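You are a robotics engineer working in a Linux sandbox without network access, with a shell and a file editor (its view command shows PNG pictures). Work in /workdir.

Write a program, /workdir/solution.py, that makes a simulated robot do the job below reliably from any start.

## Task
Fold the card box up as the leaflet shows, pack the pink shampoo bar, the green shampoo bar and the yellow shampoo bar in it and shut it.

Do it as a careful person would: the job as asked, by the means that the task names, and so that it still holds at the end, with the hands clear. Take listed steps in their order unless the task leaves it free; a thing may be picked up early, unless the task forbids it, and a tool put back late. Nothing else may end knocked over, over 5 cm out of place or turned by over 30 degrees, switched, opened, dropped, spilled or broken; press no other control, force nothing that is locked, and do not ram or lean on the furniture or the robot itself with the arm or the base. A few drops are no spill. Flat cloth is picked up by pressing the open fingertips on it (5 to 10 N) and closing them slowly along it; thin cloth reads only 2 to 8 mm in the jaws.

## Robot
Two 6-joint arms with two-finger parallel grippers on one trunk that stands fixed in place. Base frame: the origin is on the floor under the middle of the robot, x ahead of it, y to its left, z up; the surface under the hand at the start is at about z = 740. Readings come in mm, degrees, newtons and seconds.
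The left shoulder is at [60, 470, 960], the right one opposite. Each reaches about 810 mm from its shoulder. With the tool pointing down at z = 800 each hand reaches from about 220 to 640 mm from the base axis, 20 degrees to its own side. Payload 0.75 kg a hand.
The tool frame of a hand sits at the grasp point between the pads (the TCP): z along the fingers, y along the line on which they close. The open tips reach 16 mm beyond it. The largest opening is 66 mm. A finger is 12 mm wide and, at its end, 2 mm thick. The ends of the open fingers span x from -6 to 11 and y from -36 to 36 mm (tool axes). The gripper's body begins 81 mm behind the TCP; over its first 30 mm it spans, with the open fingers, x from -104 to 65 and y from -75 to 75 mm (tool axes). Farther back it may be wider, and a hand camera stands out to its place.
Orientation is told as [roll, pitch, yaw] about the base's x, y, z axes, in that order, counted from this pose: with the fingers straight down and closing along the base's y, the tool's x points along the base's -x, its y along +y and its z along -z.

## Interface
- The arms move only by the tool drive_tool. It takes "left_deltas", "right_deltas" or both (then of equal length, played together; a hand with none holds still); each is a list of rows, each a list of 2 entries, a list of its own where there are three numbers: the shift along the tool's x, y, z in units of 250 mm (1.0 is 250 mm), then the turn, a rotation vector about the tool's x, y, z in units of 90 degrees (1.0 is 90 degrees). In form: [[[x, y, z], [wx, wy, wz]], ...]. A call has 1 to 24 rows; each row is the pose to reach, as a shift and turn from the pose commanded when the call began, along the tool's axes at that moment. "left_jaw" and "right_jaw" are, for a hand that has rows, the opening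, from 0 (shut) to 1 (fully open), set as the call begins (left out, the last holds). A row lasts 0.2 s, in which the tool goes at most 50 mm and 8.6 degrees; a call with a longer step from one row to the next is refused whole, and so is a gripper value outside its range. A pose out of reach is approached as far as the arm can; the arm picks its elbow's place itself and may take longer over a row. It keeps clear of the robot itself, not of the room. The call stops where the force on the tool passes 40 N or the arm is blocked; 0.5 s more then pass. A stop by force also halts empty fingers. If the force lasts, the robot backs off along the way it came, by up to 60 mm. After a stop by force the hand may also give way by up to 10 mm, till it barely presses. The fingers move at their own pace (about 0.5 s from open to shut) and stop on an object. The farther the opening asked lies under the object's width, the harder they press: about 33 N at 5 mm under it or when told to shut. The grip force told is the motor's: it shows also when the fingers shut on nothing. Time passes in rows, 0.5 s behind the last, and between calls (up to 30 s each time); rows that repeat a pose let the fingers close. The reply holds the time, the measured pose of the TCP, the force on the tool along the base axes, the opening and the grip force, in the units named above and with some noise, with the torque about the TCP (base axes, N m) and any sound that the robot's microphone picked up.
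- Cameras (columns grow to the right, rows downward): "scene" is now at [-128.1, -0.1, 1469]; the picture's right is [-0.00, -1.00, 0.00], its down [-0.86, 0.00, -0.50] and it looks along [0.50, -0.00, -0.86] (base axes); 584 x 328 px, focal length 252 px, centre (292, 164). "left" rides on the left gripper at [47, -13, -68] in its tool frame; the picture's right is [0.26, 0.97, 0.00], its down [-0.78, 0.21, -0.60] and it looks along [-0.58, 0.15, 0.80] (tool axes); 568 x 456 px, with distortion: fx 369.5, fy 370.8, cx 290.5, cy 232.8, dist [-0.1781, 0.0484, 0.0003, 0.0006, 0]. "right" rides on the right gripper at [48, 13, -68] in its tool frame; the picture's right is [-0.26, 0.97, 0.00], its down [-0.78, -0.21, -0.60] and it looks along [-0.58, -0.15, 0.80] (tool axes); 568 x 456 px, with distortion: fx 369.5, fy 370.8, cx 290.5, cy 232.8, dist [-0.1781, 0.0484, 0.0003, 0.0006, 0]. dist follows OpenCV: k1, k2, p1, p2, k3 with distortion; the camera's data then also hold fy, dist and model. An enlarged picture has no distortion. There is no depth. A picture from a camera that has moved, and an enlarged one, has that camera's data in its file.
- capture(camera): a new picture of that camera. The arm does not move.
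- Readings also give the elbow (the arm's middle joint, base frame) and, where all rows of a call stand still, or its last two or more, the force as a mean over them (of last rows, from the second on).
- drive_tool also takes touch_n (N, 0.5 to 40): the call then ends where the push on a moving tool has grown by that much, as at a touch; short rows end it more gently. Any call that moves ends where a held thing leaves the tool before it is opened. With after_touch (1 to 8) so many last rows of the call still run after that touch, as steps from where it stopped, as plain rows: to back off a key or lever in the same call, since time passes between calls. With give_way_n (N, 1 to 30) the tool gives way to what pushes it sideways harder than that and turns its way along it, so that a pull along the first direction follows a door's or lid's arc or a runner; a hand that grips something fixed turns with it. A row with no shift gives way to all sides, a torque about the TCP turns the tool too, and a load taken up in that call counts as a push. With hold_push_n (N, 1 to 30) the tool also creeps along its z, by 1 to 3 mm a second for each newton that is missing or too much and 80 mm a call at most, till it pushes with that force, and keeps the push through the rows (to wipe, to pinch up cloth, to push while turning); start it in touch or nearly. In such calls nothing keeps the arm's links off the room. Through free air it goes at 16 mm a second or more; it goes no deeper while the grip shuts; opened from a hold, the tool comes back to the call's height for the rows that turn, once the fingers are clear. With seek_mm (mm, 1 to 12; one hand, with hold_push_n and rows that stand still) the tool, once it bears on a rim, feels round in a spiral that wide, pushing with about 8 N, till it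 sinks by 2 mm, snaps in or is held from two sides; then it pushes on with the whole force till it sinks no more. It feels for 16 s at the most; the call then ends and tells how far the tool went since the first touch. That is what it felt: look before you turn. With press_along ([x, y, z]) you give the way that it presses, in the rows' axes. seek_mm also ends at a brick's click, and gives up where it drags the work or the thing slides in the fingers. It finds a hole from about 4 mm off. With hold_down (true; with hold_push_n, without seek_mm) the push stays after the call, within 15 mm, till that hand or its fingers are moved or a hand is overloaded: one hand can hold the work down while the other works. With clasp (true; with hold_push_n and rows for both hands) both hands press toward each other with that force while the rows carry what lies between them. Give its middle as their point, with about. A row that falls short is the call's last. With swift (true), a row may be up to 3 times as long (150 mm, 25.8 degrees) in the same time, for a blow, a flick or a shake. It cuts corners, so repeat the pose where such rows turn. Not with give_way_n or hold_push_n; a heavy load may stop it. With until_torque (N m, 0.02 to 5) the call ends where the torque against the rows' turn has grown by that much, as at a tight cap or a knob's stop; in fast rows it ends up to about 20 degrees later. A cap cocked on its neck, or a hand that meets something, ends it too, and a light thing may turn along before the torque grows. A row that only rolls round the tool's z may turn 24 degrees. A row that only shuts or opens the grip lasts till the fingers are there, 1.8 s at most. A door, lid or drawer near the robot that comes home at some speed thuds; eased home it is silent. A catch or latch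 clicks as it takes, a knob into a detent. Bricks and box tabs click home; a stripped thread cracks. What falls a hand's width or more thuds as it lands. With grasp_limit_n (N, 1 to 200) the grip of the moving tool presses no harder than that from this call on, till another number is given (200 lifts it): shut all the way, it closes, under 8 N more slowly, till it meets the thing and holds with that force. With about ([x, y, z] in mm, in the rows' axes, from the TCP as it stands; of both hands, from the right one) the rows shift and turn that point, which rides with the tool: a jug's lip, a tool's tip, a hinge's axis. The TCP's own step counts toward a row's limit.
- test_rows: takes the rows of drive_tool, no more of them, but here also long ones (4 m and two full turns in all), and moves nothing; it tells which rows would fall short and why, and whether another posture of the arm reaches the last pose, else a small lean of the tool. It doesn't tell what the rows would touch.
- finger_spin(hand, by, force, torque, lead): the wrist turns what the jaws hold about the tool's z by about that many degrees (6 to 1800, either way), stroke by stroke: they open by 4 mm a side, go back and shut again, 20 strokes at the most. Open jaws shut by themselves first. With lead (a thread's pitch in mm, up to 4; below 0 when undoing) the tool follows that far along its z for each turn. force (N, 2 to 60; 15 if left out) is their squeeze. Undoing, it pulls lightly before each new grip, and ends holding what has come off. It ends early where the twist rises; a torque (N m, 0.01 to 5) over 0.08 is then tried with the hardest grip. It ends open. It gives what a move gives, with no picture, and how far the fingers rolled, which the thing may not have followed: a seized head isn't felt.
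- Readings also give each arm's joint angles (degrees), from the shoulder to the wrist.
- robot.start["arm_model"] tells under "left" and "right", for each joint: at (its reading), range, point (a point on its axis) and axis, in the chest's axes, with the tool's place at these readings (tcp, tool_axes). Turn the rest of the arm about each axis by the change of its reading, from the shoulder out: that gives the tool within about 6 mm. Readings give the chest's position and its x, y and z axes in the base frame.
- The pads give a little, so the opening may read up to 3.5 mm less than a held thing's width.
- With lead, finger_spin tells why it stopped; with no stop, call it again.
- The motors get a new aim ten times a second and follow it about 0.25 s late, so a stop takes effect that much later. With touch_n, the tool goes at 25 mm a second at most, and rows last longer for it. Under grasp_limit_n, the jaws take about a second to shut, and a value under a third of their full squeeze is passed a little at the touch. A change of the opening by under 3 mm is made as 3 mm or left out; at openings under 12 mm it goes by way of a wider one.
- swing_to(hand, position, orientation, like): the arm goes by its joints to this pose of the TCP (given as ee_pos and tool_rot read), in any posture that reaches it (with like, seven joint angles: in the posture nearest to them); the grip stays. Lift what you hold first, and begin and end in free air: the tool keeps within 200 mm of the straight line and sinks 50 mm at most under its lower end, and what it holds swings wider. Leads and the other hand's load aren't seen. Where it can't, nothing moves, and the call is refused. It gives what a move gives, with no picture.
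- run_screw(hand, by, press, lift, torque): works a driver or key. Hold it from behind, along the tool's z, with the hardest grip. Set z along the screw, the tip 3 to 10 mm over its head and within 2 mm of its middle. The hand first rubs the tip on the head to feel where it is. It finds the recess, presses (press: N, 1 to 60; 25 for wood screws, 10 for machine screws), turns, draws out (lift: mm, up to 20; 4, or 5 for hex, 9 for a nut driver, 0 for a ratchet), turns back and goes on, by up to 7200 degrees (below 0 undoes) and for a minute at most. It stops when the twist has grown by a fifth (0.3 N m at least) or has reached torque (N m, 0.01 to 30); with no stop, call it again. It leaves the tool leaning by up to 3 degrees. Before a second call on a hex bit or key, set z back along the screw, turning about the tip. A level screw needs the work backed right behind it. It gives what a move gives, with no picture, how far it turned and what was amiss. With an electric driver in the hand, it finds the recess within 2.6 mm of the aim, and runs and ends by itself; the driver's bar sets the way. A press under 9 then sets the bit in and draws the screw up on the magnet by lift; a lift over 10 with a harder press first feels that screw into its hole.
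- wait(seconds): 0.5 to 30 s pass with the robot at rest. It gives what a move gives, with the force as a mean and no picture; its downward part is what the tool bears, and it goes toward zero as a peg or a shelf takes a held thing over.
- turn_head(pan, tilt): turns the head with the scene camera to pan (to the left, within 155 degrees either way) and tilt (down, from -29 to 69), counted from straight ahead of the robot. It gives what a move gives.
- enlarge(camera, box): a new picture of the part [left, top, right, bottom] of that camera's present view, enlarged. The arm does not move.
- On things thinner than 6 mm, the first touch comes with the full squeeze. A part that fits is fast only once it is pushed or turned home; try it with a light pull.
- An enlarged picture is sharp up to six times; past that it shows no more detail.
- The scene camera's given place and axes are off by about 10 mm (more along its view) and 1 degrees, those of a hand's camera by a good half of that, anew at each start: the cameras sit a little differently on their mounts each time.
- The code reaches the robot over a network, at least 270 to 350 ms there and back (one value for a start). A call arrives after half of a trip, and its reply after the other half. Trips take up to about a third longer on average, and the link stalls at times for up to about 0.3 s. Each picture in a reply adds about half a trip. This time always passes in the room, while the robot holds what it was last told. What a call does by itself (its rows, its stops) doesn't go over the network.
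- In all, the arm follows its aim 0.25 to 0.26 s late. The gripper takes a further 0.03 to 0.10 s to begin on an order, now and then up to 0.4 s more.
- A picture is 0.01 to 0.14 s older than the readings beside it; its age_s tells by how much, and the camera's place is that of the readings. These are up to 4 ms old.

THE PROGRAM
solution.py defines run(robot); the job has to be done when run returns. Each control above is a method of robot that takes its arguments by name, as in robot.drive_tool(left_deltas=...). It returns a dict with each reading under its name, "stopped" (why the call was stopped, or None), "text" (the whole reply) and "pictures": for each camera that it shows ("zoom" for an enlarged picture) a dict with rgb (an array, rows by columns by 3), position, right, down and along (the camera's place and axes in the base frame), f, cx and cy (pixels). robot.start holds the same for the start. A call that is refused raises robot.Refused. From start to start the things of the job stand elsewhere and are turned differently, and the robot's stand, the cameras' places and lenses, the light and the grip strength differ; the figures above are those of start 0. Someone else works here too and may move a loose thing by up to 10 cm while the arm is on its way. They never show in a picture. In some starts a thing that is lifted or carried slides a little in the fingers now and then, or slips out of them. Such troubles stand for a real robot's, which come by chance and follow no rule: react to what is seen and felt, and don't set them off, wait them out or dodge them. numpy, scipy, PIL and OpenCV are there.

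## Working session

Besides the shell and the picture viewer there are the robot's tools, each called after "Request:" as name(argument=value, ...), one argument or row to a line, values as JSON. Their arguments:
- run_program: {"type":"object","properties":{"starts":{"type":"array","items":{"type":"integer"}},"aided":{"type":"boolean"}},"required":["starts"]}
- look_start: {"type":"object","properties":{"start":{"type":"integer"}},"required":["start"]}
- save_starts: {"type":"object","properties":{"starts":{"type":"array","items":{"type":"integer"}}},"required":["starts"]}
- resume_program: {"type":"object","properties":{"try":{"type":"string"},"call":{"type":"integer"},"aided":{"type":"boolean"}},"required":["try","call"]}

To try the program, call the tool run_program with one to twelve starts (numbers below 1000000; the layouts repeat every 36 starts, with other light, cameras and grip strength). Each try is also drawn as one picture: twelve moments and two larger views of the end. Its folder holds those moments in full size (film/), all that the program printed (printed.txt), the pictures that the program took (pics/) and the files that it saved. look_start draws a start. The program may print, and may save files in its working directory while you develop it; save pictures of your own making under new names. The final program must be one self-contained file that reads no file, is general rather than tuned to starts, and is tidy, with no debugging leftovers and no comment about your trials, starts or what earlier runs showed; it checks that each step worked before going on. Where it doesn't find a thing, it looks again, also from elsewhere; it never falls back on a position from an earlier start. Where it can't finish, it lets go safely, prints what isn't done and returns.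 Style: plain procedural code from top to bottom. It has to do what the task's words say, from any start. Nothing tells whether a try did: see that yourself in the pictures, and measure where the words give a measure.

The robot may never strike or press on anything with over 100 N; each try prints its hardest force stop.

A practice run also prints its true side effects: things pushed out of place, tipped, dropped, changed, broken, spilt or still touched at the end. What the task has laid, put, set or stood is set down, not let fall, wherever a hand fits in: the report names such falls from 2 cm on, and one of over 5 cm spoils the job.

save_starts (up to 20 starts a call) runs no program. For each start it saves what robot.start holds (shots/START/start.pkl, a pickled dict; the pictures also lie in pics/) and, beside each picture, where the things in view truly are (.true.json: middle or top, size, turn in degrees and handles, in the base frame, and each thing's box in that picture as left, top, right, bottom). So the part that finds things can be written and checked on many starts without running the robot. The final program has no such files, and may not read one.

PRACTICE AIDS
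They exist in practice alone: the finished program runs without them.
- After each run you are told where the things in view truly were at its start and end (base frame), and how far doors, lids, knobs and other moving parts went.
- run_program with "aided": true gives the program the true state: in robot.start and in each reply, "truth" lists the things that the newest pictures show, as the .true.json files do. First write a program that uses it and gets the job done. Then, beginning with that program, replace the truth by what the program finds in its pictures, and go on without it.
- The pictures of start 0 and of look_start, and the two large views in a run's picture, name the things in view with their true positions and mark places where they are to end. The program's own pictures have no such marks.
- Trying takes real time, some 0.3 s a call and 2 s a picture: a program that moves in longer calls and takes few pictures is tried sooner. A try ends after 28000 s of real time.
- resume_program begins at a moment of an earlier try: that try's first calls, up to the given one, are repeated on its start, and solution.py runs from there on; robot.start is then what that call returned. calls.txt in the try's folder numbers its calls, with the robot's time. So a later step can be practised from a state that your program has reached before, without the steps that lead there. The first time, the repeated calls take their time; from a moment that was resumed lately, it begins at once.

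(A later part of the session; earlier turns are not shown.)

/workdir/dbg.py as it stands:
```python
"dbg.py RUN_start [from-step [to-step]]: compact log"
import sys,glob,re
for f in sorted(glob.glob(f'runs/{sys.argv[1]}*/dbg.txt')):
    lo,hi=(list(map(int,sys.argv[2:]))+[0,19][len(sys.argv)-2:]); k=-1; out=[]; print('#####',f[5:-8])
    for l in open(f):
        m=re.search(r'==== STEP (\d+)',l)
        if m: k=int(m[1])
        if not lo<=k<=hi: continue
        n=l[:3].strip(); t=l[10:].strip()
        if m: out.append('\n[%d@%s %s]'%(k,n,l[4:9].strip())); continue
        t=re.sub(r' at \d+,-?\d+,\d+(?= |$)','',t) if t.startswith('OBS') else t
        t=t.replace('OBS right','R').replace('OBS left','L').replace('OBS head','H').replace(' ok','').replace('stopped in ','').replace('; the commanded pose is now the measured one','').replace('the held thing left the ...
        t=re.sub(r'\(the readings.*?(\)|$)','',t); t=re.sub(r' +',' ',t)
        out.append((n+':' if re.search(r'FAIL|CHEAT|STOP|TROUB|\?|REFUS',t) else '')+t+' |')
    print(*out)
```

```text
truly, at the start (base frame, mm): card box middle [374.0, -177.0, 741.0], turned -20.0 degrees; shampoo bar middle [335.0, 283.0, 759.0], turned -87.0 degrees; card box inside top [374.0, -175.0, 743.0], turned -20.0 degrees; shampoo bar middle [425.0, 279.0, 759.0], turned -101.0 degrees; shampoo bar middle [515.0, 274.0, 759.0], turned -90.0 degrees; card box left back ear middle [294.0, -48.0, 741.0], turned to 0.0 degrees (shut 90.0, open 0.0); card box back wall middle [406.0, -88.0, 741.0], turned to -0.0 degrees (shut 90.0, open 0.0); card box left lid wing middle [334.0, 35.0, 741.0], turned to 0.0 degrees (shut 90.0, open 0.0); card box left side middle [262.0, -137.0, 741.0], turned to 0.0 degrees (shut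 90.0, open 0.0); card box lid middle [436.0, -4.0, 741.0], turned to 0.0 degrees (shut 90.0, open 0.0); card box lid flap middle [464.0, 75.0, 741.0], turned to 0.0 degrees (shut 90.0, open 0.0); card box right back ear middle [517.0, -129.0, 741.0], turned to 0.0 degrees (shut 90.0, open 0.0); card box left front ear middle [229.0, -228.0, 741.0], turned to -0.0 degrees (shut 90.0, open 0.0); drying board middle [425.0, 279.0, 744.0], turned -93.0 degrees; card box right lid wing middle [539.0, -38.0, 741.0], turned to 0.0 degrees (shut 90.0, open 0.0); card box front wall middle [342.0, -266.0, 741.0], turned to -0.0 degrees (shut 90.0, open 0.0)
truly, at the end (base frame, mm): card box middle [332.0, -61.0, 741.0], turned -179.0 degrees; shampoo bar middle [281.0, -58.0, 754.0], turned -89.0 degrees; card box inside top [332.0, -62.0, 743.0], turned -179.0 degrees; shampoo bar middle [334.0, -56.0, 754.0], turned -89.0 degrees; shampoo bar middle [384.0, -57.0, 754.0], turned -89.0 degrees; drying board middle [425.0, 279.0, 744.0], turned -93.0 degrees; card box back wall middle [333.0, -133.0, 764.0], turned to 87.4 degrees (shut 90.0, open 0.0); card box right back ear middle [261.0, -130.0, 764.0], turned to 90.2 degrees (shut 90.0, open 0.0); card box left back ear middle [404.0, -128.0, 764.0], turned to 90.5 degrees (shut 90.0, open 0.0)
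truly, parts that move: card box left back ear turns from 90 (shut) to 0 (open) degrees: 0 at the start, -26.2 to 161.9 on the way, 90.5 at the end; card box back wall turns from 90 (shut) to 0 (open) degrees: -0 at the start, -0.6 to 91.5 on the way, 87.4 at the end; card box left lid wing turns from 90 (shut) to 0 (open) degrees: 0 at the start, 0 to 157.8 on the way, 92.2 at the end; card box left side turns from 90 (shut) to 0 (open) degrees: 0 at the start, 0 to 147.4 on the way, 89.8 at the end; card box lid turns from 90 (shut) to 0 (open) degrees: 0 at the start, -1.5 to 94.2 on the way, 93.7 at the end; card box lid flap turns from 90 (shut) to 0 (open) degrees: 0 at the start, 0 to 121.7 on the way, 85.9 at the end; card box right back ear turns from 90 (shut) to 0 (open) degrees: 0 at the start, -36 to 160.5 on the way, 90.2 at the end; card box left front ear turns from 90 (shut) to 0 (open) degrees: -0 at the start, -25.8 to 155.5 on the way, 89.6 at the end
Trying to raise the back wall: the back wall did not rise.
Trying to raise the back wall: the box has slid from under the left hand.
Trying to raise the back wall: the box has slid from under the left hand.
The box is folded, packed and shut.

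start 243: the program ran to its end; ended at 1756 s after 784 calls; force stops 4, the hardest at 47 N; side effects: none; picture: runs/122_start243/film.png
truly, at the start (base frame, mm): card box middle [398.0, -26.0, 741.0], turned -172.0 degrees; shampoo bar middle [343.0, 438.0, 759.0], turned -176.0 degrees; card box inside top [399.0, -28.0, 743.0], turned -172.0 degrees; shampoo bar middle [340.0, 348.0, 759.0], turned 170.0 degrees; shampoo bar middle [336.0, 258.0, 759.0], turned -179.0 degrees; card box right front ear middle [267.0, 53.0, 741.0], turned to -0.0 degrees (shut 90.0, open 0.0); card box right side middle [280.0, -43.0, 741.0], turned to 0.0 degrees (shut 90.0, open 0.0); card box front wall middle [385.0, 67.0, 741.0], turned to -0.0 degrees (shut 90.0, open 0.0); card box wall top middle [381.0, 93.0, 741.0], turned to -0.0 degrees (shut 90.0, open 0.0); card box inner wall middle [378.0, 118.0, 741.0], turned to 0.0 degrees (shut 90.0, open 0.0); card box right back ear middle [294.0, -136.0, 741.0], turned to 0.0 degrees (shut 90.0, open 0.0); card box back wall middle [412.0, -120.0, 741.0], turned to -0.0 degrees (shut 90.0, open 0.0); card box left front ear middle [502.0, 86.0, 741.0], turned to -0.0 degrees (shut 90.0, open 0.0); card box left side middle [516.0, -9.0, 741.0], turned to 0.0 degrees (shut 90.0, open 0.0); card box right lid wing middle [317.0, -226.0, 741.0], turned to 0.0 degrees (shut 90.0, open 0.0); drying board middle [340.0, 348.0, 744.0], turned 178.0 degrees
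truly, at the end (base frame, mm): card box middle [331.0, -58.0, 741.0], turned -180.0 degrees; shampoo bar middle [336.0, 410.0, 759.0], turned -178.0 degrees; card box inside top [331.0, -59.0, 743.0], turned -180.0 degrees; shampoo bar middle [361.0, 342.0, 759.0], turned 169.0 degrees; shampoo bar middle [336.0, 258.0, 759.0], turned -179.0 degrees; card box lid flap middle [331.0, -274.0, 857.0], turned to 68.5 degrees (shut 90.0, open 0.0); drying board middle [340.0, 348.0, 744.0], turned 178.0 degrees; card box lid middle [331.0, -222.0, 803.0], turned to -0.3 degrees (shut 90.0, open 0.0); card box right lid wing middle [240.0, -215.0, 819.0], turned to 93.5 degrees (shut 90.0, open 0.0); card box left lid wing middle [421.0, -215.0, 819.0], turned to 95.9 degrees (shut 90.0, open 0.0); card box back wall middle [331.0, -148.0, 754.0], turned to 33.6 degrees (shut 90.0, open 0.0); card box right back ear middle [260.0, -126.0, 764.0], turned to 90.0 degrees (shut 90.0, open 0.0); card box left back ear middle [402.0, -126.0, 764.0], turned to 90.3 degrees (shut 90.0, open 0.0)
truly, parts that move: card box right front ear turns from 90 (shut) to 0 (open) degrees: -0 at the start, -36.9 to 156.2 on the way, 89.6 at the end; card box right side turns from 90 (shut) to 0 (open) degrees: 0 at the start, 0 to 150.4 on the way, 89.6 at the end; card box front wall turns from 90 (shut) to 0 (open) degrees: -0 at the start, -1.6 to 90.7 on the way, 89.3 at the end; card box wall top turns from 90 (shut) to 0 (open) degrees: -0 at the start, -0.2 to 120.4 on the way, 90.7 at the end; card box inner wall turns from 90 (shut) to 0 (open) degrees: 0 at the start, -1.4 to 109.4 on the way, 88.4 at the end; card box right back ear turns from 90 (shut) to 0 (open) degrees: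 0 at the start, -37.4 to 160.7 on the way, 90 at the end; card box back wall turns from 90 (shut) to 0 (open) degrees: -0 at the start, -0.6 to 37.4 on the way, 33.6 at the end; card box left front ear turns from 90 (shut) to 0 (open) degrees: -0 at the start, -23.6 to 155.3 on the way, 89.6 at the end
Trying to raise the back wall: the back wall did not rise.
Trying to raise the back wall: the box has slid from under the left hand.
Trying to pack the bars: the left hand was stopped: stopped in row 5 (left hand): the force on the tool passed its limit at 41 N (the readings are from after the stop); the commanded pose is now the measured one.
Trying to pack the bars: the left hand was stopped: stopped in row 5 (left hand): the force on the tool passed its limit at 47 N (the readings are from after the stop); the commanded pose is now the measured one.
Trying to pack the bars: the left hand was stopped: stopped in row 5 (left hand): the force on the tool passed its limit at 47 N (the readings are from after the stop); the commanded pose is now the measured one.
Trying to pack the bars: the left hand was stopped: stopped in row 5 (left hand): the force on the tool passed its limit at 44 N (the readings are from after the stop); the commanded pose is now the measured one.
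Not done: pack the bars, shut the lid, put the board back.
```

```bash
cd /workdir && export OMP_NUM_THREADS=1 OPENBLAS_NUM_THREADS=1; python3 dbg.py 122_start243 9 10 | cut -c1-220 | head -70; echo; python3 dbg.py 122_start242 9 9 | cut -c1-220 | head -60
```

```text
##### 122_start243

[9@651 1496s] H -1 0 -0.5 | > carry 180 [330. -60. 740.] | H -0 -1 0.0 | > pin_front 15 | L 0 1 -0.2 | H 0 -1 0.1 B 17/37 L 27/-1 P 50/63 | 685:TROUBLE the back wall did not rise ['raise_back_wall:1586'] | > let_go | 
[9@687 1585s] H -1 -1 0.1 B 17/37 L 27/-1 P 50/63 | > pin_front 15 | L 0 2 -0.1 T 82/90 I 97/89 B 17/37 P 50/63 | 704:TROUBLE the box has slid from under the left hand ['raise_back_wall:1578', 'check_pin:1511'] | > let_g
[9@715 1648s] 716:H FAIL -2 58 -0.1 B 17/nan? L 27/-0? P 50/68? | 717:H 4 -2 0.1 B 33/nan? L 3/-0? P 65/68? | R 2 -0 -0.2 T 82/91 I 97/88 B 34/35 L -0/-0 P 61/68 | > carry 180 [330. -60. 740.] | H 0 -2 -0.4 P 61/68 | 
[10@729 1684s] BAR head pink at 345,437,748 e0.8 off [ 2. -1. 0.] 0 tilt 0 | BAR head yellow at 337,257,748 e1.3 off [ 2. -0. 0.] -2 tilt 0 | BAR head pink at 345,437,748 e0.9 off [ 3. -0. 0.] 0 tilt 0 | H -0 -1 -0.3 P 6
[10@744 1703s] BAR head pink at 337,409,748 e0.9 off [ 3. -0. 0.] 1 tilt 0 | H -0 -2 -0.3 P 61/68 | BAR left pink at 339,410,748 e0.3 off [4. 0. 0.] -0 tilt 0 | > take_bar pink | 750:STOP row 5 (left hand): force at 47 N
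[10@757 1720s] BAR head pink at 337,409,748 e0.9 off [ 3. -0. 0.] 2 tilt 0 | H 0 -2 -0.3 P 61/68 | BAR left pink at 338,410,748 e0.3 off [4. 0. 0.] -0 tilt 0 | > take_bar pink | 763:STOP row 5 (left hand): force at 47 N 
[10@771 1738s] BAR head pink at 337,409,748 e0.9 off [ 3. -0. 0.] 1 tilt 0 | H -0 -2 -0.3 P 61/68 | BAR left pink at 339,410,748 e0.3 off [4. 0. 0.] -0 tilt 0 | > take_bar pink | 777:STOP row 5 (left hand): force at 44 N

##### 122_start242

[9@640 1463s] H -3 -5 0.8 | > carry 180 [330. -60. 740.] | H -2 -5 0.9 | > pin_front 15 | L -2 -4 0.9 | H -2 -4 1.0 B 19/38 L 25/-0 P 54/66 | 674:TROUBLE the back wall did not rise ['raise_back_wall:1586'] | > let_go | 
[9@676 1553s] H -2 -5 1.0 B 19/38 L 25/-0 P 54/66 | > pin_front 15 | L -3 -3 1.1 T 82/90 I 97/89 B 19/38 P 54/66 | 692:TROUBLE the box has slid from under the left hand ['raise_back_wall:1578', 'check_pin:1511'] | > let_
[9@703 1613s] H -2 -5 0.4 B 16/34 L 29/-1 P 49/71 | > pin_front 15 | L -2 -3 0.5 T 82/92 I 97/87 B 16/34 P 49/71 | 720:TROUBLE the box has slid from under the left hand ['raise_back_wall:1578', 'check_pin:1511'] | > let_
[9@731 1676s] 732:H FAIL -0 57 0.5 B 16/nan? L 29/-0? P 49/71? | 733:H -2 -5 0.7 B 10/nan? L 25/-0? P 59/71? | 735:R -1 -7 0.8 T 82/93 I 97/86 B 10/29? L 25/-0? P 59/71? | 737:R -0 -5 0.5 T 82/93 I 97/86 B 10/29? L 25/-0
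```

```bash
cd /workdir && export OMP_NUM_THREADS=1 OPENBLAS_NUM_THREADS=1; python3 dbg.py 122_start237 0 1 | cut -c1-200 | head -60; diff bak/src_108/5_front.py src/5_front.py; cat mv.py
```

```text
##### 122_start237

[0@0 0s] 
[0@62 129s] BAR head pink at 428,225,740 e0.6 off [ 8. 6. -8.] 1 tilt 0 | BAR head green at 510,265,740 e0.4 off [ 8. 6. -8.] 0 tilt 0 | BAR head yellow at 594,307,740 e1.5 off [12. 9. -8.] -2 tilt 0 
[1@63 129s] H 0 -4 0.1 | > drag right [359.4 -91.4 743. ] [ -28.4 -126.4 0. ] | H 1 -4 -0.1 | H 1 -5 -0.1 s- 2/2 | H 1 -5 -0.2 s- 62/20 | 125:H 1 -4 -0.0 s- 73/10 f- -4/nan? b- -3/0? | 127:R 1 -4 -0.1
[1@385 824s] H 1 -4 0.3 s- 74/9 | 410:H 1 -5 0.0 s- 74/9 f- -2/0? b- -6/0? | 412:R 1 -4 -0.1 s- 74/9 f- -4/0 b- -6/0? | R -0 -4 -0.1 s- 74/9 f- -4/0 b- -0/0 | 439:H 1 -5 -0.1 s- 74/9 f- -3/0? b- -3/0?
[1@732 1526s] H 1 -5 -0.2 s- 75/9 f- -14/0 | 756:H 2 -5 -0.3 s- 75/9 f- -3/0? b- -6/0? | 758:R 1 -4 -0.5 s- 75/9 f- -3/0? b- -6/0? | 760:R -1 -4 -0.4 s- 75/9 f- -3/0? b- 0/0 | 785:H 2 -5 0.5 s- 75/9 f
[1@107 2207] H 2 -4 0.4 s- 75/9 | > drag right [ 324.5 -243.5 743. ] [ 3.6 27.4 0. ] | H 1 -5 0.3 s- 75/9 | 110:H 1 -4 0.2 s- 74/9 f- -3/-0? b- -3/0? | 110:R 0 -3 0.0 s- 74/9 f- -4/-0? b- -3/0? | 110:
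180c180,181
<         if tip_place(crease, 1)[1] > z - 4 - over / 4:
---
>         crease.height = tip_place(crease, 1)[1]
>         if crease.height > z - 4 - over / 4:
186a188,193
> def check_pin(crease):
>     """The pressing fingertip sinks when the wall has gone from under it."""
>     if tip_place(crease, 1)[1] < crease.height - 3:
>         raise Trouble('the box has slid from under the left hand')
> 
> 
250c257,259
<     drive('right', astride_flap(crease, 28) + upright, hold=10)
---
>     drive('right', astride_flap(crease, 28) + upright[:3])
>     check_pin(pin)
>     drive('right', upright[3:], hold=10)
"mv.py RUN n0 n1 [names]: moves with tip place in the true box frame"
from vt import *
SN={'front':'F','top':'T','inner':'I','back':'B','lid':'L','flap':'P'}
for s in (1,-1): SN.update({(k,s):v+'+-'[s<0] for k,v in (('side','s'),('wing','w'),('front ear','f'),('back ear','b'))})
L=pickle.load(open(sorted(glob.glob(f'runs/{sys.argv[1]}*'),key=len)[0]+'/log.pkl','rb')); a,b=map(int,sys.argv[2:4]); want=sys.argv[4:]
for e in L:
    if e['kind']=='move' and a<=e['n']<=b:
        p,R=forward(e['hand'],e['read']+e['offset'])[:2]; B=rot(UP*e['est'][1]); tip=(p+TIP*R[:,2]-e['est'][0])@B; err=(p-e['aim'][0])@B
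        s='%d %s %-16s tip %4.0f %4.0f %5.1f err %3.0f %3.0f %4.1f w %4.1f f %2.0f'%(e['n'],e['hand'][0],e['who'].split(':')[0][:11]+':'+e['who'].split(':')[-1],*tip,*err,e['w'],e['f'])
        for n in NAMES[1:]:
            if SN[n] in want: s+=' %s %.0f'%(SN[n],e['now'].get(TN[n],np.nan))
        if 'box' in want and e['box']: s+=' box %.0f %.0f %.0f'%(*((vec(*e['box']['centre'])-e['est'][0])@B)[:2],wrap(e['box']['yaw']-e['est'][1]))+' t%d'%e['box']['tilt']
        if 'bar' in want and e['bars']:
            t=min(e['bars'],key=lambda t:np.linalg.norm(t['centre']-p)); s+=' bar-tip %s tilt %s'%((((t['centre']-p-TIP*R[:,2])@B).round()),t.get('tilt'))
        print(s)
```

```bash
cd /workdir && cat src/3_look.py
```

```text
# ---------------------------------------------------------------- looking

LENS = {'left': (vec(47, -13, -68), unit((-.58, .15, .8))), 'right': (vec(48, 13, -68), unit((-.58, -.15, .8)))}
PLATE = [(1, 0, 0, 180), (0, 0, 1, 836), (0, 0, -1, -810)]
OUTLINE = np.array([(u, v, CARD) for *_, outline in PANELS.values() for u, v in outline])
OUTLINE_PANEL = np.array([k for k, (*_, outline) in enumerate(PANELS.values()) for _ in outline])


def spread(place=(0, 0, 0), camera=(0, 0, 0, 0, 0, 0), creases=0):
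    return np.r_[place, camera, 0, np.zeros(len(NAMES) - 1) + creases]


def corners(p, yaw):
    """All corners of the box as it is folded now, were it to stand at this place."""
    return p + placed(folded(box.angle), OUTLINE_PANEL, OUTLINE) @ rot(UP * yaw).T


def scene_picture(points, margin):
    """An enlarged picture from the head that shows these points and a margin round them."""
    around = [points + vec(x, y, 0) * margin for x in (-1, 1) for y in (-1, 1)]
    pixels = project(rig.scene, rig.scene_pose, np.vstack(around))
    size = vec(*rig.scene['rgb'].shape[1::-1])
    half = size / 2 * min(1, (np.ptp(pixels, axis=0) / size).max())
    middle = np.clip((pixels.min(0) + pixels.max(0)) / 2, half, size - half)
    reply = call('enlarge', camera='scene', box=[int(x) for x in np.r_[middle - half, middle + half]])
    return prepare(reply['pictures']['zoom'], [(rig.scene_pose, PLATE)])


def finger(side, opening):
    """A finger's wedge in the tool frame, a little enlarged."""
    return [(0, 0, 1, TIP + 1), (1, 0, .3, 11.5), (-1, 0, .3, 11.5),
            (0, -side, -.1, -opening / 2), (0, side, .45, opening / 2 + 10.5)]


def hand_picture(hand):
    """A picture from a hand, with the joint readings and the camera's told place on the gripper."""
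    picture = call('capture', camera=hand)['pictures'][hand]
    (p, R), (at, facing), arm = read_pose(hand), camera_of(picture), arms[hand]
    picture = {**picture, 'hand': hand, 'joints': read_joints(hand), 'mount': ((at - p) @ R, R.T @ facing)}
    mount = (picture['mount'][0] + arm.mount[:3], rot(arm.mount[3:]) @ picture['mount'][1])
    return prepare(picture, [(hand_camera(picture, arm.offset, arm.mount), PLATE)]
                   + [(mount, finger(side, width(hand))) for side in (1, -1)])


def hand_camera(picture, offset, mount):
    p, R = forward(picture['hand'], picture['joints'] + offset)[:2]
    at, facing = picture['mount']
    return p + R @ (at + mount[:3]), R @ rot(mount[3:]) @ facing


def view_of(hand, target, R, distance):
    """The pose from which the hand's camera looks straight at a target."""
    at, along = LENS[hand]
    return target - R @ (at + along * distance), R


def find_blank():
    """Find the flat blank anywhere before the robot, from the head alone."""
    for pan, tilt in ((0, 58), (-15, 52), (15, 64)):
        call('turn_head', pan=pan, tilt=tilt)
        rig.scene = call('capture', camera='scene')['pictures']['scene']
        rig.scene_pose = camera_of(rig.scene)
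        box.p = vec(380, -130, TABLE)
        picture = scene_picture(box.p + np.array([(0, 250, 0), (0, -300, 0)]), 260)
        box.p, box.yaw = search(picture, rig.scene_pose, 260, np.arange(0, 360, 3.), cell=4.)
        fit = blank_from_head()
        if fit:
            return fit
    raise Trouble('the blank was not found')


def blank_from_head():
    """Fit the flat blank and the head's camera to each other, from several distances along its view."""
    picture = scene_picture(corners(box.p, box.yaw), 35)
    (at, facing), fit = rig.scene_pose, None
    for farther in (0, 20, -20, 40, -40):
        camera = (at + farther * unit(at - box.p), facing)
        place = search(picture, camera, 24, box.yaw + np.arange(-4, 4.1))
        trial = refine(picture, camera, *place, box.angle, spread((30, 30, 3), (15, 15, 15, 1, 1, 1)))
        if trial and trial.quality > (fit.quality + .02 if fit else .62):
            fit = trial
    if not fit:
        return None
    box.p, box.yaw = fit.p, fit.yaw
    place_head(fit)
    return fit


def place_head(fit):
    R = rot(UP * box.yaw)
    rig.scene_pose = (box.p + R @ fit.eye[0], R @ fit.eye[1])


def calibration_views(hand, count=11):
    """Safe and well spread poses from which the hand's camera sees the blank."""
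    chance, views = np.random.default_rng(0), []
    for _ in range(20000):
        target = on_box(chance.uniform(-80, 80), chance.uniform(-110, 200), 0)
        tipped = rot(rot(UP * chance.uniform(0, 360)) @ (chance.uniform(0, 45), 0, 0))
        p, R = view_of(hand, target, tipped @ rot(UP * chance.uniform(0, 360)) @ DOWN, chance.uniform(190, 270))
        if (R @ LENS[hand][1])[2] < -.72 and p[2] > TABLE + 100 and 280 < p[0] < 480 and leeway(hand, p, R) > 10:
            q = inverse(hand, p, R)
            if q[2] > 25 and abs(q[3]) < 80 and q[4] > 25 and abs(q[5]) < 150:
                views.append((q[5], (p, R)))
        if len(views) == count:
            break
    return [view for _, view in sorted(views, key=lambda view: view[0])]


def sighting(picture, reach):
    """Where a hand's camera stood relative to the blank, and the weight of that measurement."""
    arm = arms[picture['hand']]
    camera = hand_camera(picture, arm.offset, arm.mount)
    p, yaw = search(picture, camera, reach, box.yaw + np.linspace(-1, 1, 11) * reach / 6)
    fit = refine(picture, in_box_frame(camera, p, yaw), np.zeros(3), 0, box.angle,
                 spread(camera=(30, 30, 30, 6, 6, 6)), reaches=(14, 10, 6, 4, 3, 3))
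    if not fit or fit.quality < .55:
        return None
    doubt = np.linalg.inv(fit.information) + np.diag([.4, .4, .4, .01, .01, .01])
    return picture, fit.eye, np.linalg.cholesky(np.linalg.inv(doubt)).T


def fit_arms(sightings):
    """The joint offsets, camera mounts and place of the blank that explain all sightings."""
    usual = np.r_[np.tile([3] * 6 + [5] * 3 + [.8] * 3, 2), 40, 40, 4]

    def misfit(x):
        errors = [x / usual]
        for picture, eye, weight in sightings:
            own = x[:24].reshape(2, 2, 6)[HANDS.index(picture['hand'])]
            at, facing = in_box_frame(hand_camera(picture, *own), box.p + vec(*x[24:26], 0), box.yaw + x[26])
            errors.append(weight @ np.r_[at - eye[0], rotvec(facing @ eye[1].T)])
        return np.concatenate(errors)

    x = np.zeros(27)
    for loss in ('soft_l1', 'cauchy'):
        x = least_squares(misfit, x, loss=loss, f_scale=2.5, x_scale=usual, max_nfev=25).x
    for hand, own in zip(HANDS, x[:24].reshape(2, 2, 6)):
        arms[hand].offset, arms[hand].mount = own
    errors = np.linalg.norm(misfit(x)[27:].reshape(-1, 6), axis=1)
    box.p, box.yaw = box.p + vec(*x[24:26], 0), box.yaw + x[26]
    return errors


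def calibrate():
    """Measure both arms and all three cameras against the flat blank."""
    for _ in range(3):
        before = find_blank()
        pictures = []
        for hand in HANDS:
            for view in calibration_views(hand):
                travel(hand, view, hold=1)
                pictures.append(hand_picture(hand))
            park(hand)
        after = blank_from_head()
        if not after or np.linalg.norm(after.eye[1].T @ after.eye[0] - before.eye[1].T @ before.eye[0]) > 6:
            continue
        for reach in (60, 20):
            sightings = list(filter(None, (sighting(picture, reach) for picture in pictures)))
            errors = fit_arms(sightings)
        good = [picture['hand'] for (picture, _, _), error in zip(sightings, errors) if error < 8]
        for hand in HANDS:
            restart(hand, arms[hand].sent)
        if min(good.count(hand) for hand in HANDS) >= 6:
            place_head(after)
            return
    raise Trouble('the arms could not be measured against the blank')


def expect(options):
    """Note that some creases may have turned, to one of these sets of angles."""
    box.unsure = {names: guess for names, guess in box.unsure.items() if not set(names) & set(options[0])}
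    box.unsure[tuple(options[0])] = SimpleNamespace(options=options, scores=0, doubt=np.inf)


def sweep(name, low, high):
    return [{name: angle} for angle in np.arange(low, high + 1., 2)]


def doubted():
    return [name for names in box.unsure for name in names]


def observe(picture, camera, places, place_spread, camera_spread):
    """Update the box from a picture, if it shows it well.  What several pictures show of a doubted
    crease adds up, and its angle is taken from the one that shows it best."""
    bent = hanging_on(doubted() + [name for name in NAMES if abs(box.angle[name]) > 5])
    loose = np.array([name in bent for name in NAMES[1:]])
    fits = [refine(picture, camera, *place, box.angle, spread(place_spread, camera_spread, 1.5 * loose), doubted())
            for place in places]
    fit = max(filter(None, fits), key=lambda fit: fit.quality, default=None)
    if not fit or fit.quality < .45:
        return False
    angle, scores = dict(fit.angle), {}
    for names, guess in sorted(box.unsure.items(), key=lambda item: NAMES.index(item[0][0])):
        scores[names] = guess.scores + supports(picture, fit.eye, angle, guess.options)
        angle.update(guess.options[scores[names].argmax()])
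    fit = refine(picture, camera, fit.p, fit.yaw, angle, spread(place_spread, camera_spread, 3 * loose), (), (4, 3, 3))
    if not fit or fit.doubt[:2].max() > 2:
        return False
    box.p, box.yaw = fit.p, fit.yaw
    for names, guess in list(box.unsure.items()):
        doubt, guess.scores = fit.doubt[9 + NAMES.index(names[0])], scores[names]
        if doubt < guess.doubt or abs(angle[names[0]] - box.angle[names[0]]) > 8:
            box.angle.update({name: fit.angle[name] for name in names})
            guess.doubt = doubt
        totals = np.array([list(shape.values()) for shape in guess.options]).cumsum(1)[:, [0, -1]]
        rivals = np.abs(totals - totals[guess.scores.argmax()]).max(1) > 14
        if guess.scores.max() > guess.scores[rivals].max(initial=0) + 2 and guess.doubt < 1.2:
            del box.unsure[names]
    return True


def glance(hand, target, R, distance):
    return look_from(hand, view_of(hand, target, R, distance)[0], R)


def look_from(hand, p, R):
    """A picture from a hand, and its camera; from higher up or nearer the shoulder if need be."""
    p = vec(*p[:2], max(p[2], TABLE + 105))
    inward = unit((SHOULDER[hand] - p) * (1, 1, 0))
    views = [(p + inward * back + (out, 0, 0), R) for back in range(0, 121, 20) for out in (0, 40)]
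    travel(hand, next((view for view in views if comfortable(hand, *view)), views[0]), jaw=OPEN, hold=1)
    return look_now(hand)


def look_now(hand):
    picture = hand_picture(hand)
    return picture, hand_camera(picture, arms[hand].offset, arms[hand].mount)


def seen_from_head(reach, turn):
    picture = scene_picture(corners(box.p, box.yaw), reach)
    yaws = box.yaw + np.arange(-turn, turn + 1, 2.)
    places = [search(picture, rig.scene_pose, reach, yaws, skip) for skip in {(), tuple(doubted())}]
    return observe(picture, rig.scene_pose, places + [(box.p, box.yaw)], (8, 8, 3), (.5, .5, .5, .02, .02, .02))


def seen_from_hand(hand, target, R):
    picture, camera = glance(hand, on_box(*target), R, 270)
    return observe(picture, camera, [(box.p, box.yaw)], (2.5, 2.5, 1), (.01, .01, 1.5, .3, .3, .01))


def look(*views):
    """Find the box from the head, farther afield if it is not where it was.  Creases that the head
    cannot make out are looked at with the right hand: from these views first, then from others."""
    park('right')
    if not (seen_from_head(20, 8) or seen_from_head(130, 30) or seen_from_head(160, 120)):
        raise Trouble('the box is not seen as it should be')
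    for target, R in views or [((0, 0, 20), rot(UP * turn) @ DOWN) for turn in (90, 10)]:
        if box.unsure:
            seen_from_hand('right', target, R)
    box.unsure = {}
    park('right')
```

```bash
cd /workdir && cat src/2_sight.py
```

```text
# ---------------------------------------------------------------- the box as hinged panels

CARD = 3.


def mirrored(half):
    return [(-u, v) for u, v in half] + half[::-1]


def list_panels():
    """Each panel's parent, a point on its crease, its outward direction and its flat outline."""
    tabbed = [(93, -123.4), (91, -165.1), (70.5, -165.1), (69, -168.2), (37, -168.2), (35.5, -165.1)]
    panels = {
        'base': (None, (0, 0), (0, 0), mirrored([(96.5, 71.5), (96.5, -71.5)])),
        'front': ('base', (0, -71.5), (0, -1), mirrored([(98, -71.5), (98, -116.6)])),
        'top': ('front', (0, -116.6), (0, -1), mirrored([(94, -116.6), (94, -123.4)])),
        'inner': ('top', (0, -123.4), (0, -1), mirrored(tabbed)),
        'back': ('base', (0, 71.5), (0, 1), mirrored([(96.5, 116.6), (96.5, 71.5)])),
        'lid': ('back', (0, 116.6), (0, 1), mirrored([(92.3, 249.6), (92.3, 116.6)])),
        'flap': ('lid', (0, 249.6), (0, 1), mirrored([(75.4, 286.3), (86.5, 249.6)]))}
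    wing = [(92.3, 123.5), (101, 124.5), (112, 133.5), (121.5, 146), (128, 164), (128, 229.6), (92.3, 242.6)]
    front_ear = [(99.3, -68.2), (99.3, -126), (129.3, -126), (139.8, -106.5), (139.8, -68.2)]
    back_ear = [(139.8, 68.2), (139.8, 100), (129.3, 120.6), (99.3, 120.6), (99.3, 68.2)]
    side = [(96.5, -68.2), (141.5, -68.2), (141.5, 68.2), (96.5, 68.2)]
    for s in (1, -1):
        for name, parent, at, out, outline in (
                ('side', 'base', (96.5, 0), (s, 0), side),
                ('wing', 'lid', (92.3, 190), (s, 0), wing),
                ('front ear', ('side', s), (120, -68.2), (0, -1), front_ear),
                ('back ear', ('side', s), (120, 68.2), (0, 1), back_ear)):
            panels[name, s] = (parent, (s * at[0], at[1]), out, [(s * u, v) for u, v in outline[::s]])
    return {name: (parent, vec(*at, CARD / 2), vec(*out, 0), np.array(outline, float))
            for name, (parent, at, out, outline) in panels.items()}


PANELS = list_panels()
NAMES = list(PANELS)
CUT, CREASE, SLOT = range(3)


def list_marks():
    """Points along all cut edges, creases and slots: place, direction, kind and panel."""
    lines = [(vec(38 * s, -64), vec(68 * s, -64), SLOT, 0) for s in (1, -1)]
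    for k, (name, (_, _, _, outline)) in enumerate(PANELS.items()):
        for a, b in zip(outline, np.roll(outline, -1, 0)):
            hinges = [other for other, (parent, at, out, _) in PANELS.items() if name in (other, parent)
                      and parent and max(abs((end - at[:2]) @ out[:2]) for end in (a, b)) < .1]
            if hinges in ([], [name]) and np.linalg.norm(b - a) > 12:
                lines.append((a, b, CREASE if hinges else CUT, k))
    marks = []
    for a, b, kind, k in lines:
        length = np.linalg.norm(b - a)
        for x in np.linspace(4.5, length - 4.5, int(length / 6)):
            marks.append((*(a + unit(b - a) * x), CARD / 2, *unit(b - a), 0, kind, k))
    marks = np.array(marks)
    return SimpleNamespace(at=marks[:, :3], along=marks[:, 3:6], kind=marks[:, 6], panel=marks[:, 7].astype(int))


def draw_blank():
    """A map of the flat blank, one cell to the mm, that holds each panel's number."""
    cells = np.full((600, 600), -1, np.int32)
    for k, (_, _, _, outline) in enumerate(PANELS.values()):
        cv2.fillPoly(cells, [np.int32((outline + 300) * 16)], k, shift=4)
    return cells


MARKS = list_marks()
BLANK = draw_blank()
box = SimpleNamespace(p=np.zeros(3), yaw=0., angle=dict.fromkeys(NAMES, 0.), unsure={})


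def on_box(u, v, z):
    return box.p + rot(UP * box.yaw) @ (u, v, z)


def along_box(u, v, z=0):
    return rot(UP * box.yaw) @ (u, v, z)


def folded(angle):
    """The rotation and shift that take each panel from the flat blank to its place."""
    turns, shifts = [np.eye(3)], [np.zeros(3)]
    for name, (parent, at, out, _) in list(PANELS.items())[1:]:
        k, R = NAMES.index(parent), rot(vec(out[1], -out[0], 0) * angle[name])
        turns.append(turns[k] @ R)
        shifts.append(shifts[k] + turns[k] @ (at - R @ at))
    return np.array(turns), np.array(shifts)


def placed(frames, panel, points):
    return np.einsum('nij,nj->ni', frames[0][panel], points) + frames[1][panel]


def hanging_on(names):
    """These panels and all that hang on them."""
    moved = set(names)
    for name, (parent, *_) in PANELS.items():
        if parent in moved:
            moved.add(name)
    return moved


def borne_by(names):
    """Which marks move with these panels."""
    return np.isin(MARKS.panel, [NAMES.index(name) for name in hanging_on(names)])


def crossings(frames, eye, points, panel):
    """Whether another panel lies before each point as seen from the eye, and whether one lies behind."""
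    before, behind = np.zeros(len(points), bool), np.zeros(len(points), bool)
    for k, (R, shift) in enumerate(zip(*frames)):
        start, ray = (eye - shift) @ R, (points - eye) @ R
        for face in (0, CARD):
            s = (face - start[2]) / np.where(np.abs(ray[:, 2]) < 1e-6, 1e-6, ray[:, 2])
            cell = np.clip(start[:2] + s[:, None] * ray[:, :2] + 300.5, 0, 599).astype(int)
            hit = (BLANK[cell[:, 1], cell[:, 0]] == k) & (panel != k) & (s > 0)
            before |= hit & (s < 1)
            behind |= hit & (s >= 1)
    return before, behind


# ---------------------------------------------------------------- finding the box in a picture

def camera_of(picture):
    """The pose of the camera as it is told."""
    u, _, v = np.linalg.svd(np.column_stack([picture[key] for key in ('right', 'down', 'along')]))
    return vec(*picture['position']), u @ v


def project(picture, camera, points):
    d = (points - camera[0]) @ camera[1]
    depth = np.maximum(d[..., 2], 1)
    x, y = d[..., 0] / depth, d[..., 1] / depth
    r2 = x * x + y * y
    k1, k2, p1, p2, k3 = picture.get('dist', np.zeros(5))
    scale = 1 + r2 * (k1 + r2 * (k2 + r2 * k3))
    x, y = x * scale + 2 * p1 * x * y + p2 * (r2 + 2 * x * x), y * scale + p1 * (r2 + 2 * y * y) + 2 * p2 * x * y
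    pixels = np.stack([picture['f'] * x + picture['cx'], picture.get('fy', picture['f']) * y + picture['cy']], -1)
    return np.where((r2 < 2.5)[..., None], pixels, -1e4)


def sample(image, pixels):
    flat = np.float32(pixels).reshape(len(pixels), -1, 2)
    values = cv2.remap(image, flat[..., 0], flat[..., 1], cv2.INTER_LINEAR, borderValue=(0, 0, 0, 0))
    return values.reshape(*pixels.shape[:-1], -1)


def rays_of(picture, pixels):
    """The directions, in the camera's axes, in which these pixels look."""
    K = np.array([[picture['f'], 0, picture['cx']], [0, picture.get('fy', picture['f']), picture['cy']], [0, 0, 1]])
    flat = cv2.undistortPoints(np.float64(pixels).reshape(-1, 1, 2), K, vec(*picture.get('dist', np.zeros(5))))
    return np.dstack([flat, np.ones(len(flat))[:, None]]).reshape(*np.shape(pixels)[:-1], 3)


def meets(camera, rays, solid):
    """Which rays meet a convex solid, given as rows (a, b, c, d) for a x + b y + c z <= d."""
    solid = np.array(solid, float)
    closing = rays @ (solid[:, :3] @ camera[1]).T + 1e-9
    distance = (solid[:, 3] - solid[:, :3] @ camera[0]) / closing
    return np.where(closing < 0, distance, 0).max(-1).clip(0) < np.where(closing > 0, distance, 1e9).min(-1)


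def prepare(picture, solids):
    """Add layers to a picture: lightness, brownness, where the robot does not hide things, and hue
    relative to the table.  solids are known parts of the robot, each with the camera's pose in its frame."""
    colour = np.log(cv2.GaussianBlur(np.float32(picture['rgb']), (0, 0), .7) + 4)
    light, warm = colour.mean(2), colour[..., 0] - colour[..., 2]
    bright = np.percentile(light, 80)
    grey = cv2.GaussianBlur(warm, (0, 0), 2) < .62 * np.median(warm[light > bright - .3])
    black = np.uint8((light < bright - .75) & grey | (light < bright - 1.45))
    black = cv2.morphologyEx(black, cv2.MORPH_OPEN, np.ones((11, 11)))
    rows, columns = light.shape
    rays = rays_of(picture, np.dstack(np.meshgrid(np.arange(1.5, columns, 4), np.arange(1.5, rows, 4))))
    for camera, solid in solids:
        black |= cv2.resize(np.uint8(meets(camera, rays, solid)), (columns, rows))
    clear = 1 - cv2.dilate(black, np.ones((7, 7)))
    hue = -np.diff(colour, axis=2)
    hue -= np.median(hue[light > np.percentile(light, 65)], axis=0)
    return {**picture, 'layers': np.dstack([light, warm - .3 * light, np.float32(clear)]), 'hue': hue}


def in_box_frame(camera, p, yaw):
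    R = rot(UP * yaw)
    return (camera[0] - p) @ R, R.T @ camera[1]


def visible_marks(picture, eye, angle, chosen):
    """How the chosen marks should look from a camera in the box frame; hidden ones are left out."""
    frames = folded(angle)
    index = np.flatnonzero(chosen)
    panel, kind = MARKS.panel[index], MARKS.kind[index]
    point = placed(frames, panel, MARKS.at[index])
    along, face = np.einsum('nij,nj->ni', frames[0][panel], MARKS.along[index]), frames[0][panel, :, 2]
    out, view = np.cross(along, face), eye[0] - point
    bend = np.abs([angle[NAMES[k]] for k in panel])
    rounded = (kind == CREASE) & (bend > 25)
    aside = np.cross(along, view)
    aside *= (np.sign((aside * out).sum(1)) / np.linalg.norm(aside, axis=1))[:, None]
    out = np.where(rounded[:, None], aside, out)
    edge_shows = (kind == CUT) & ((out * view).sum(1) > 0)
    face_side = np.sign((face * view).sum(1))
    lift = np.where(edge_shows | rounded | (kind == SLOT), 0, face_side * CARD / 2)
    point = point + face * lift[:, None] + out * rounded[:, None] * CARD / 2
    pixel = project(picture, eye, point)
    step, step_out, step_face = (project(picture, eye, point + d) - pixel for d in (along, out, face))
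    normal = step[:, ::-1] * (1, -1) / (np.linalg.norm(step, axis=1, keepdims=True) + 1e-9)
    normal *= np.where((step_out * normal).sum(1) < 0, -1, 1)[:, None]
    scale = (step_out * normal).sum(1)
    edge = (kind == CUT) | rounded
    band = np.where(edge, edge_shows * CARD * np.abs((step_face * normal).sum(1)), 3 * scale)
    hidden, _ = crossings(frames, eye[0], point + np.where(edge[:, None], out, face), panel)
    outlined = edge & (scale > .3) & ~np.logical_or(*crossings(frames, eye[0], point + 4 * out, panel))
    keep = (~hidden & (pixel > 4).all(1) & (pixel < vec(*picture['rgb'].shape[1::-1]) - 5).all(1)
            & (np.linalg.norm(step, axis=1) > .25)
            & np.where(edge, (band > 1) | outlined, (band > 1) & (bend < 12) & (face_side > 0)))
    fields = dict(index=index, panel=panel, edge=edge, point=point, pixel=pixel, step=step, normal=normal, band=band,
                  open=outlined, fluted=edge_shows & (np.abs(MARKS.along[index, 1]) > .6),
                  flat_point=MARKS.at[index] + lift[:, None] * UP)
    return SimpleNamespace(**{name: values[keep] for name, values in fields.items()})


def evidence(picture, marks, reach):
    """How much each mark looks as it should, at each pixel up to reach across it; nan where hidden.
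    A cut edge shows as a dark line, as a row of flutes, or as a step from brown to the table's colour."""
    across = marks.band[:, None] * vec(-.5, -.2, .2, .5) + vec(-1.5, 0, 0, 1.5)
    across = np.arange(-reach, reach + 1)[None, :, None] + across[:, None, :]
    pixels = (marks.pixel[:, None, None, None] + across[..., None, None] * marks.normal[:, None, None, None]
              + np.linspace(-5, 5, 9)[:, None] * marks.step[:, None, None, None])
    samples = sample(picture['layers'], pixels)
    light, brown, clear = np.moveaxis(samples.mean(3), -1, 0)
    ripple = np.abs(np.diff(samples[..., 0], 2, axis=3)).mean(3)
    dark_line = (np.minimum(light[..., 0], light[..., 3]) - light[..., 1:3].mean(-1)) * np.where(
        marks.edge, np.clip(marks.band - .5, 0, 1) / .2, 1 / .06)[:, None]
    flutes = (ripple[..., 1:3].mean(-1) - np.maximum(ripple[..., 0], ripple[..., 3])) / .04
    fluted = (marks.fluted * np.clip(marks.band - 1.2, 0, 1))[:, None]
    colour_step = np.minimum((brown[..., 0] - brown[..., 3]) / .12, 2) * marks.open[:, None]
    value = (1 - fluted) * dark_line + fluted * (np.minimum(flutes, 3) + .3 * dark_line.clip(0, 1)) + colour_step
    return np.where(clear.min(-1) > .99, value, np.nan)


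def search(picture, camera, reach, yaws, skip=(), cell=2.):
    """The best place of the box near its last one, by sliding its marks over a view from above."""
    n, r = int((340 + reach) / cell), int(reach / cell)
    y, x = np.mgrid[-n:n + 1, -n:n + 1] * cell
    pixels = project(picture, camera, box.p + np.dstack([x, y, np.full_like(x, CARD / 2)]))
    light, brown, clear = cv2.split(picture['layers'])
    lines = cv2.morphologyEx(light, cv2.MORPH_BLACKHAT, np.ones((9, 9)))
    lines, brown, clear = cv2.split(sample(cv2.GaussianBlur(np.dstack([lines, brown, clear]), (0, 0), 1.2), pixels))
    clear = cv2.erode(np.float32(clear > .99), np.ones((5, 5)))
    slope = np.dstack(np.gradient(cv2.GaussianBlur(brown, (0, 0), 1))[::-1])
    slope = cv2.GaussianBlur(slope * (clear / (np.linalg.norm(slope, axis=2) + .015))[..., None], (0, 0), 1)
    lines = clear * lines / (lines + .15)
    lines = 2 * (cv2.GaussianBlur(lines, (0, 0), 1) - cv2.GaussianBlur(lines, (0, 0), 5))
    wide = dict(f=1e3, cx=2e3, cy=2e3, rgb=np.empty((4000, 4000, 0)))
    best = (-np.inf,)
    for yaw in yaws:
        eye, R = in_box_frame(camera, box.p, yaw), rot(UP * yaw)
        marks = visible_marks(wide, eye, box.angle, ~borne_by(skip))
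        rays = [np.c_[(marks.pixel + d - 2e3) / 1e3, np.ones(len(marks.pixel))] @ (R @ eye[1]).T
                for d in (0, marks.step, marks.normal)]
        at, ahead, beside = ((R @ eye[0] + ray * (CARD / 2 - eye[0][2]) / np.minimum(ray[:, 2:], -.01))[:, :2]
                             for ray in rays)
        score = np.zeros((2 * r + 1, 2 * r + 1), np.float32)
        for (i, j), step, out, band, is_open in zip(np.int32(at / cell + n + .5), ahead - at, beside - at,
                                                    marks.band * marks.edge, marks.open):
            if r <= min(i, j) and max(i, j) <= 2 * n - r:
                window = np.s_[j - r:j + r + 1, i - r:i + r + 1]
                normal = unit((step[1], -step[0]))
                if is_open:
                    score -= slope[window] @ np.float32(normal * np.sign(normal @ out))
                if band > 1:
                    score += lines[window]
        j, i = np.unravel_index(score.argmax(), score.shape)
        if score[j, i] > best[0]:
            best = (score[j, i], box.p + vec(i - r, j - r, 0) * cell, yaw)
    return best[1:]


def supports(picture, eye, angle, options):
    """How well the picture bears out the edges of each of several sets of angles.  Edges that belong
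    to the rest of the box count for nothing."""
    chosen = borne_by(options[0])
    rest = visible_marks(picture, eye, angle, ~chosen)
    taken = np.zeros(picture['rgb'].shape[:2], np.uint8)
    strokes = rest.pixel[rest.edge, None] + rest.step[rest.edge, None] * vec(-3, 3)[:, None]
    cv2.polylines(taken, list(np.int32(strokes.round())), False, 1, 4)

    def support(shape):
        marks = visible_marks(picture, eye, {**angle, **shape}, chosen)
        if len(marks.index) == 0:
            return 0
        own = marks.edge & (taken[tuple(np.int32(marks.pixel.round()).T[::-1])] == 0)
        return np.nansum((np.clip(evidence(picture, marks, 1).max(1), 0, 1.5) - .4) * own)

    return np.array([support(shape) for shape in options])


def refine(picture, camera, p, yaw, angle, spread, skip=(), reaches=(8, 5, 3, 3)):
    """Fit the model to the picture's edges.  spread tells how far the box (x, y, yaw), the camera
    (shift, turn) and each crease may be from the values given."""
    free = np.flatnonzero(spread)
    x = np.zeros(len(spread))

    def state(x):
        moved = (camera[0] + x[3:6], rot(x[6:9]) @ camera[1])
        bent = {name: angle[name] + d for name, d in zip(NAMES, x[9:])}
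        return in_box_frame(moved, p + vec(x[0], x[1], 0), yaw + x[2]), bent

    def across(x, marks):
        eye, bent = state(x)
        return (project(picture, eye, placed(folded(bent), marks.panel, marks.flat_point)) * marks.normal).sum(1)

    for reach in reaches:
        marks = visible_marks(picture, *state(x), ~borne_by(skip))
        if len(marks.index) < 15:
            return None
        value = evidence(picture, marks, reach)
        shown = ~np.isnan(value[:, reach - 1:reach + 2]).any(1)
        value = np.pad(value, ((0, 0), (1, 1)), constant_values=np.nan)
        peak = np.nan_to_num(value[:, 1:-1], nan=-9).argmax(1) + 1
        low, top, high = (value[np.arange(len(peak)), peak + d] for d in (-1, 0, 1))
        found = (top > .35) & (low + high < 2 * top)
        shift = np.where(found, peak - 1 - reach + (low - high) / (2 * (low + high) - 4 * top - 1e-9), 0)
        error = -shift
        here = across(x, marks)
        J = np.array([across(x + .05 * np.eye(len(x))[k], marks) - here for k in free]).T / .05
        for _ in range(6):
            weight = found * np.where(marks.edge, 1, .5) / (1 + (error * 4 / reach) ** 2)
            information = J.T @ (J * weight[:, None]) + np.diag(spread[free] ** -2.)
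            change = -np.linalg.solve(information, J.T @ (weight * error) + x[free] / spread[free] ** 2)
            x[free] += change
            error = error + J @ change
    doubt = np.zeros(len(x))
    doubt[free] = np.sqrt(np.diag(np.linalg.inv(information)))
    cut = shown & marks.edge
    matched = cut & found & (np.abs(error) < 1.5)
    return SimpleNamespace(p=p + vec(x[0], x[1], 0), yaw=yaw + x[2], angle=state(x)[1], eye=state(x)[0],
                           doubt=doubt, information=information, marks=marks, error=error,
                           shown=marks.index[cut], matched=marks.index[matched],
                           quality=matched.sum() / (cut.sum() + 8))
```

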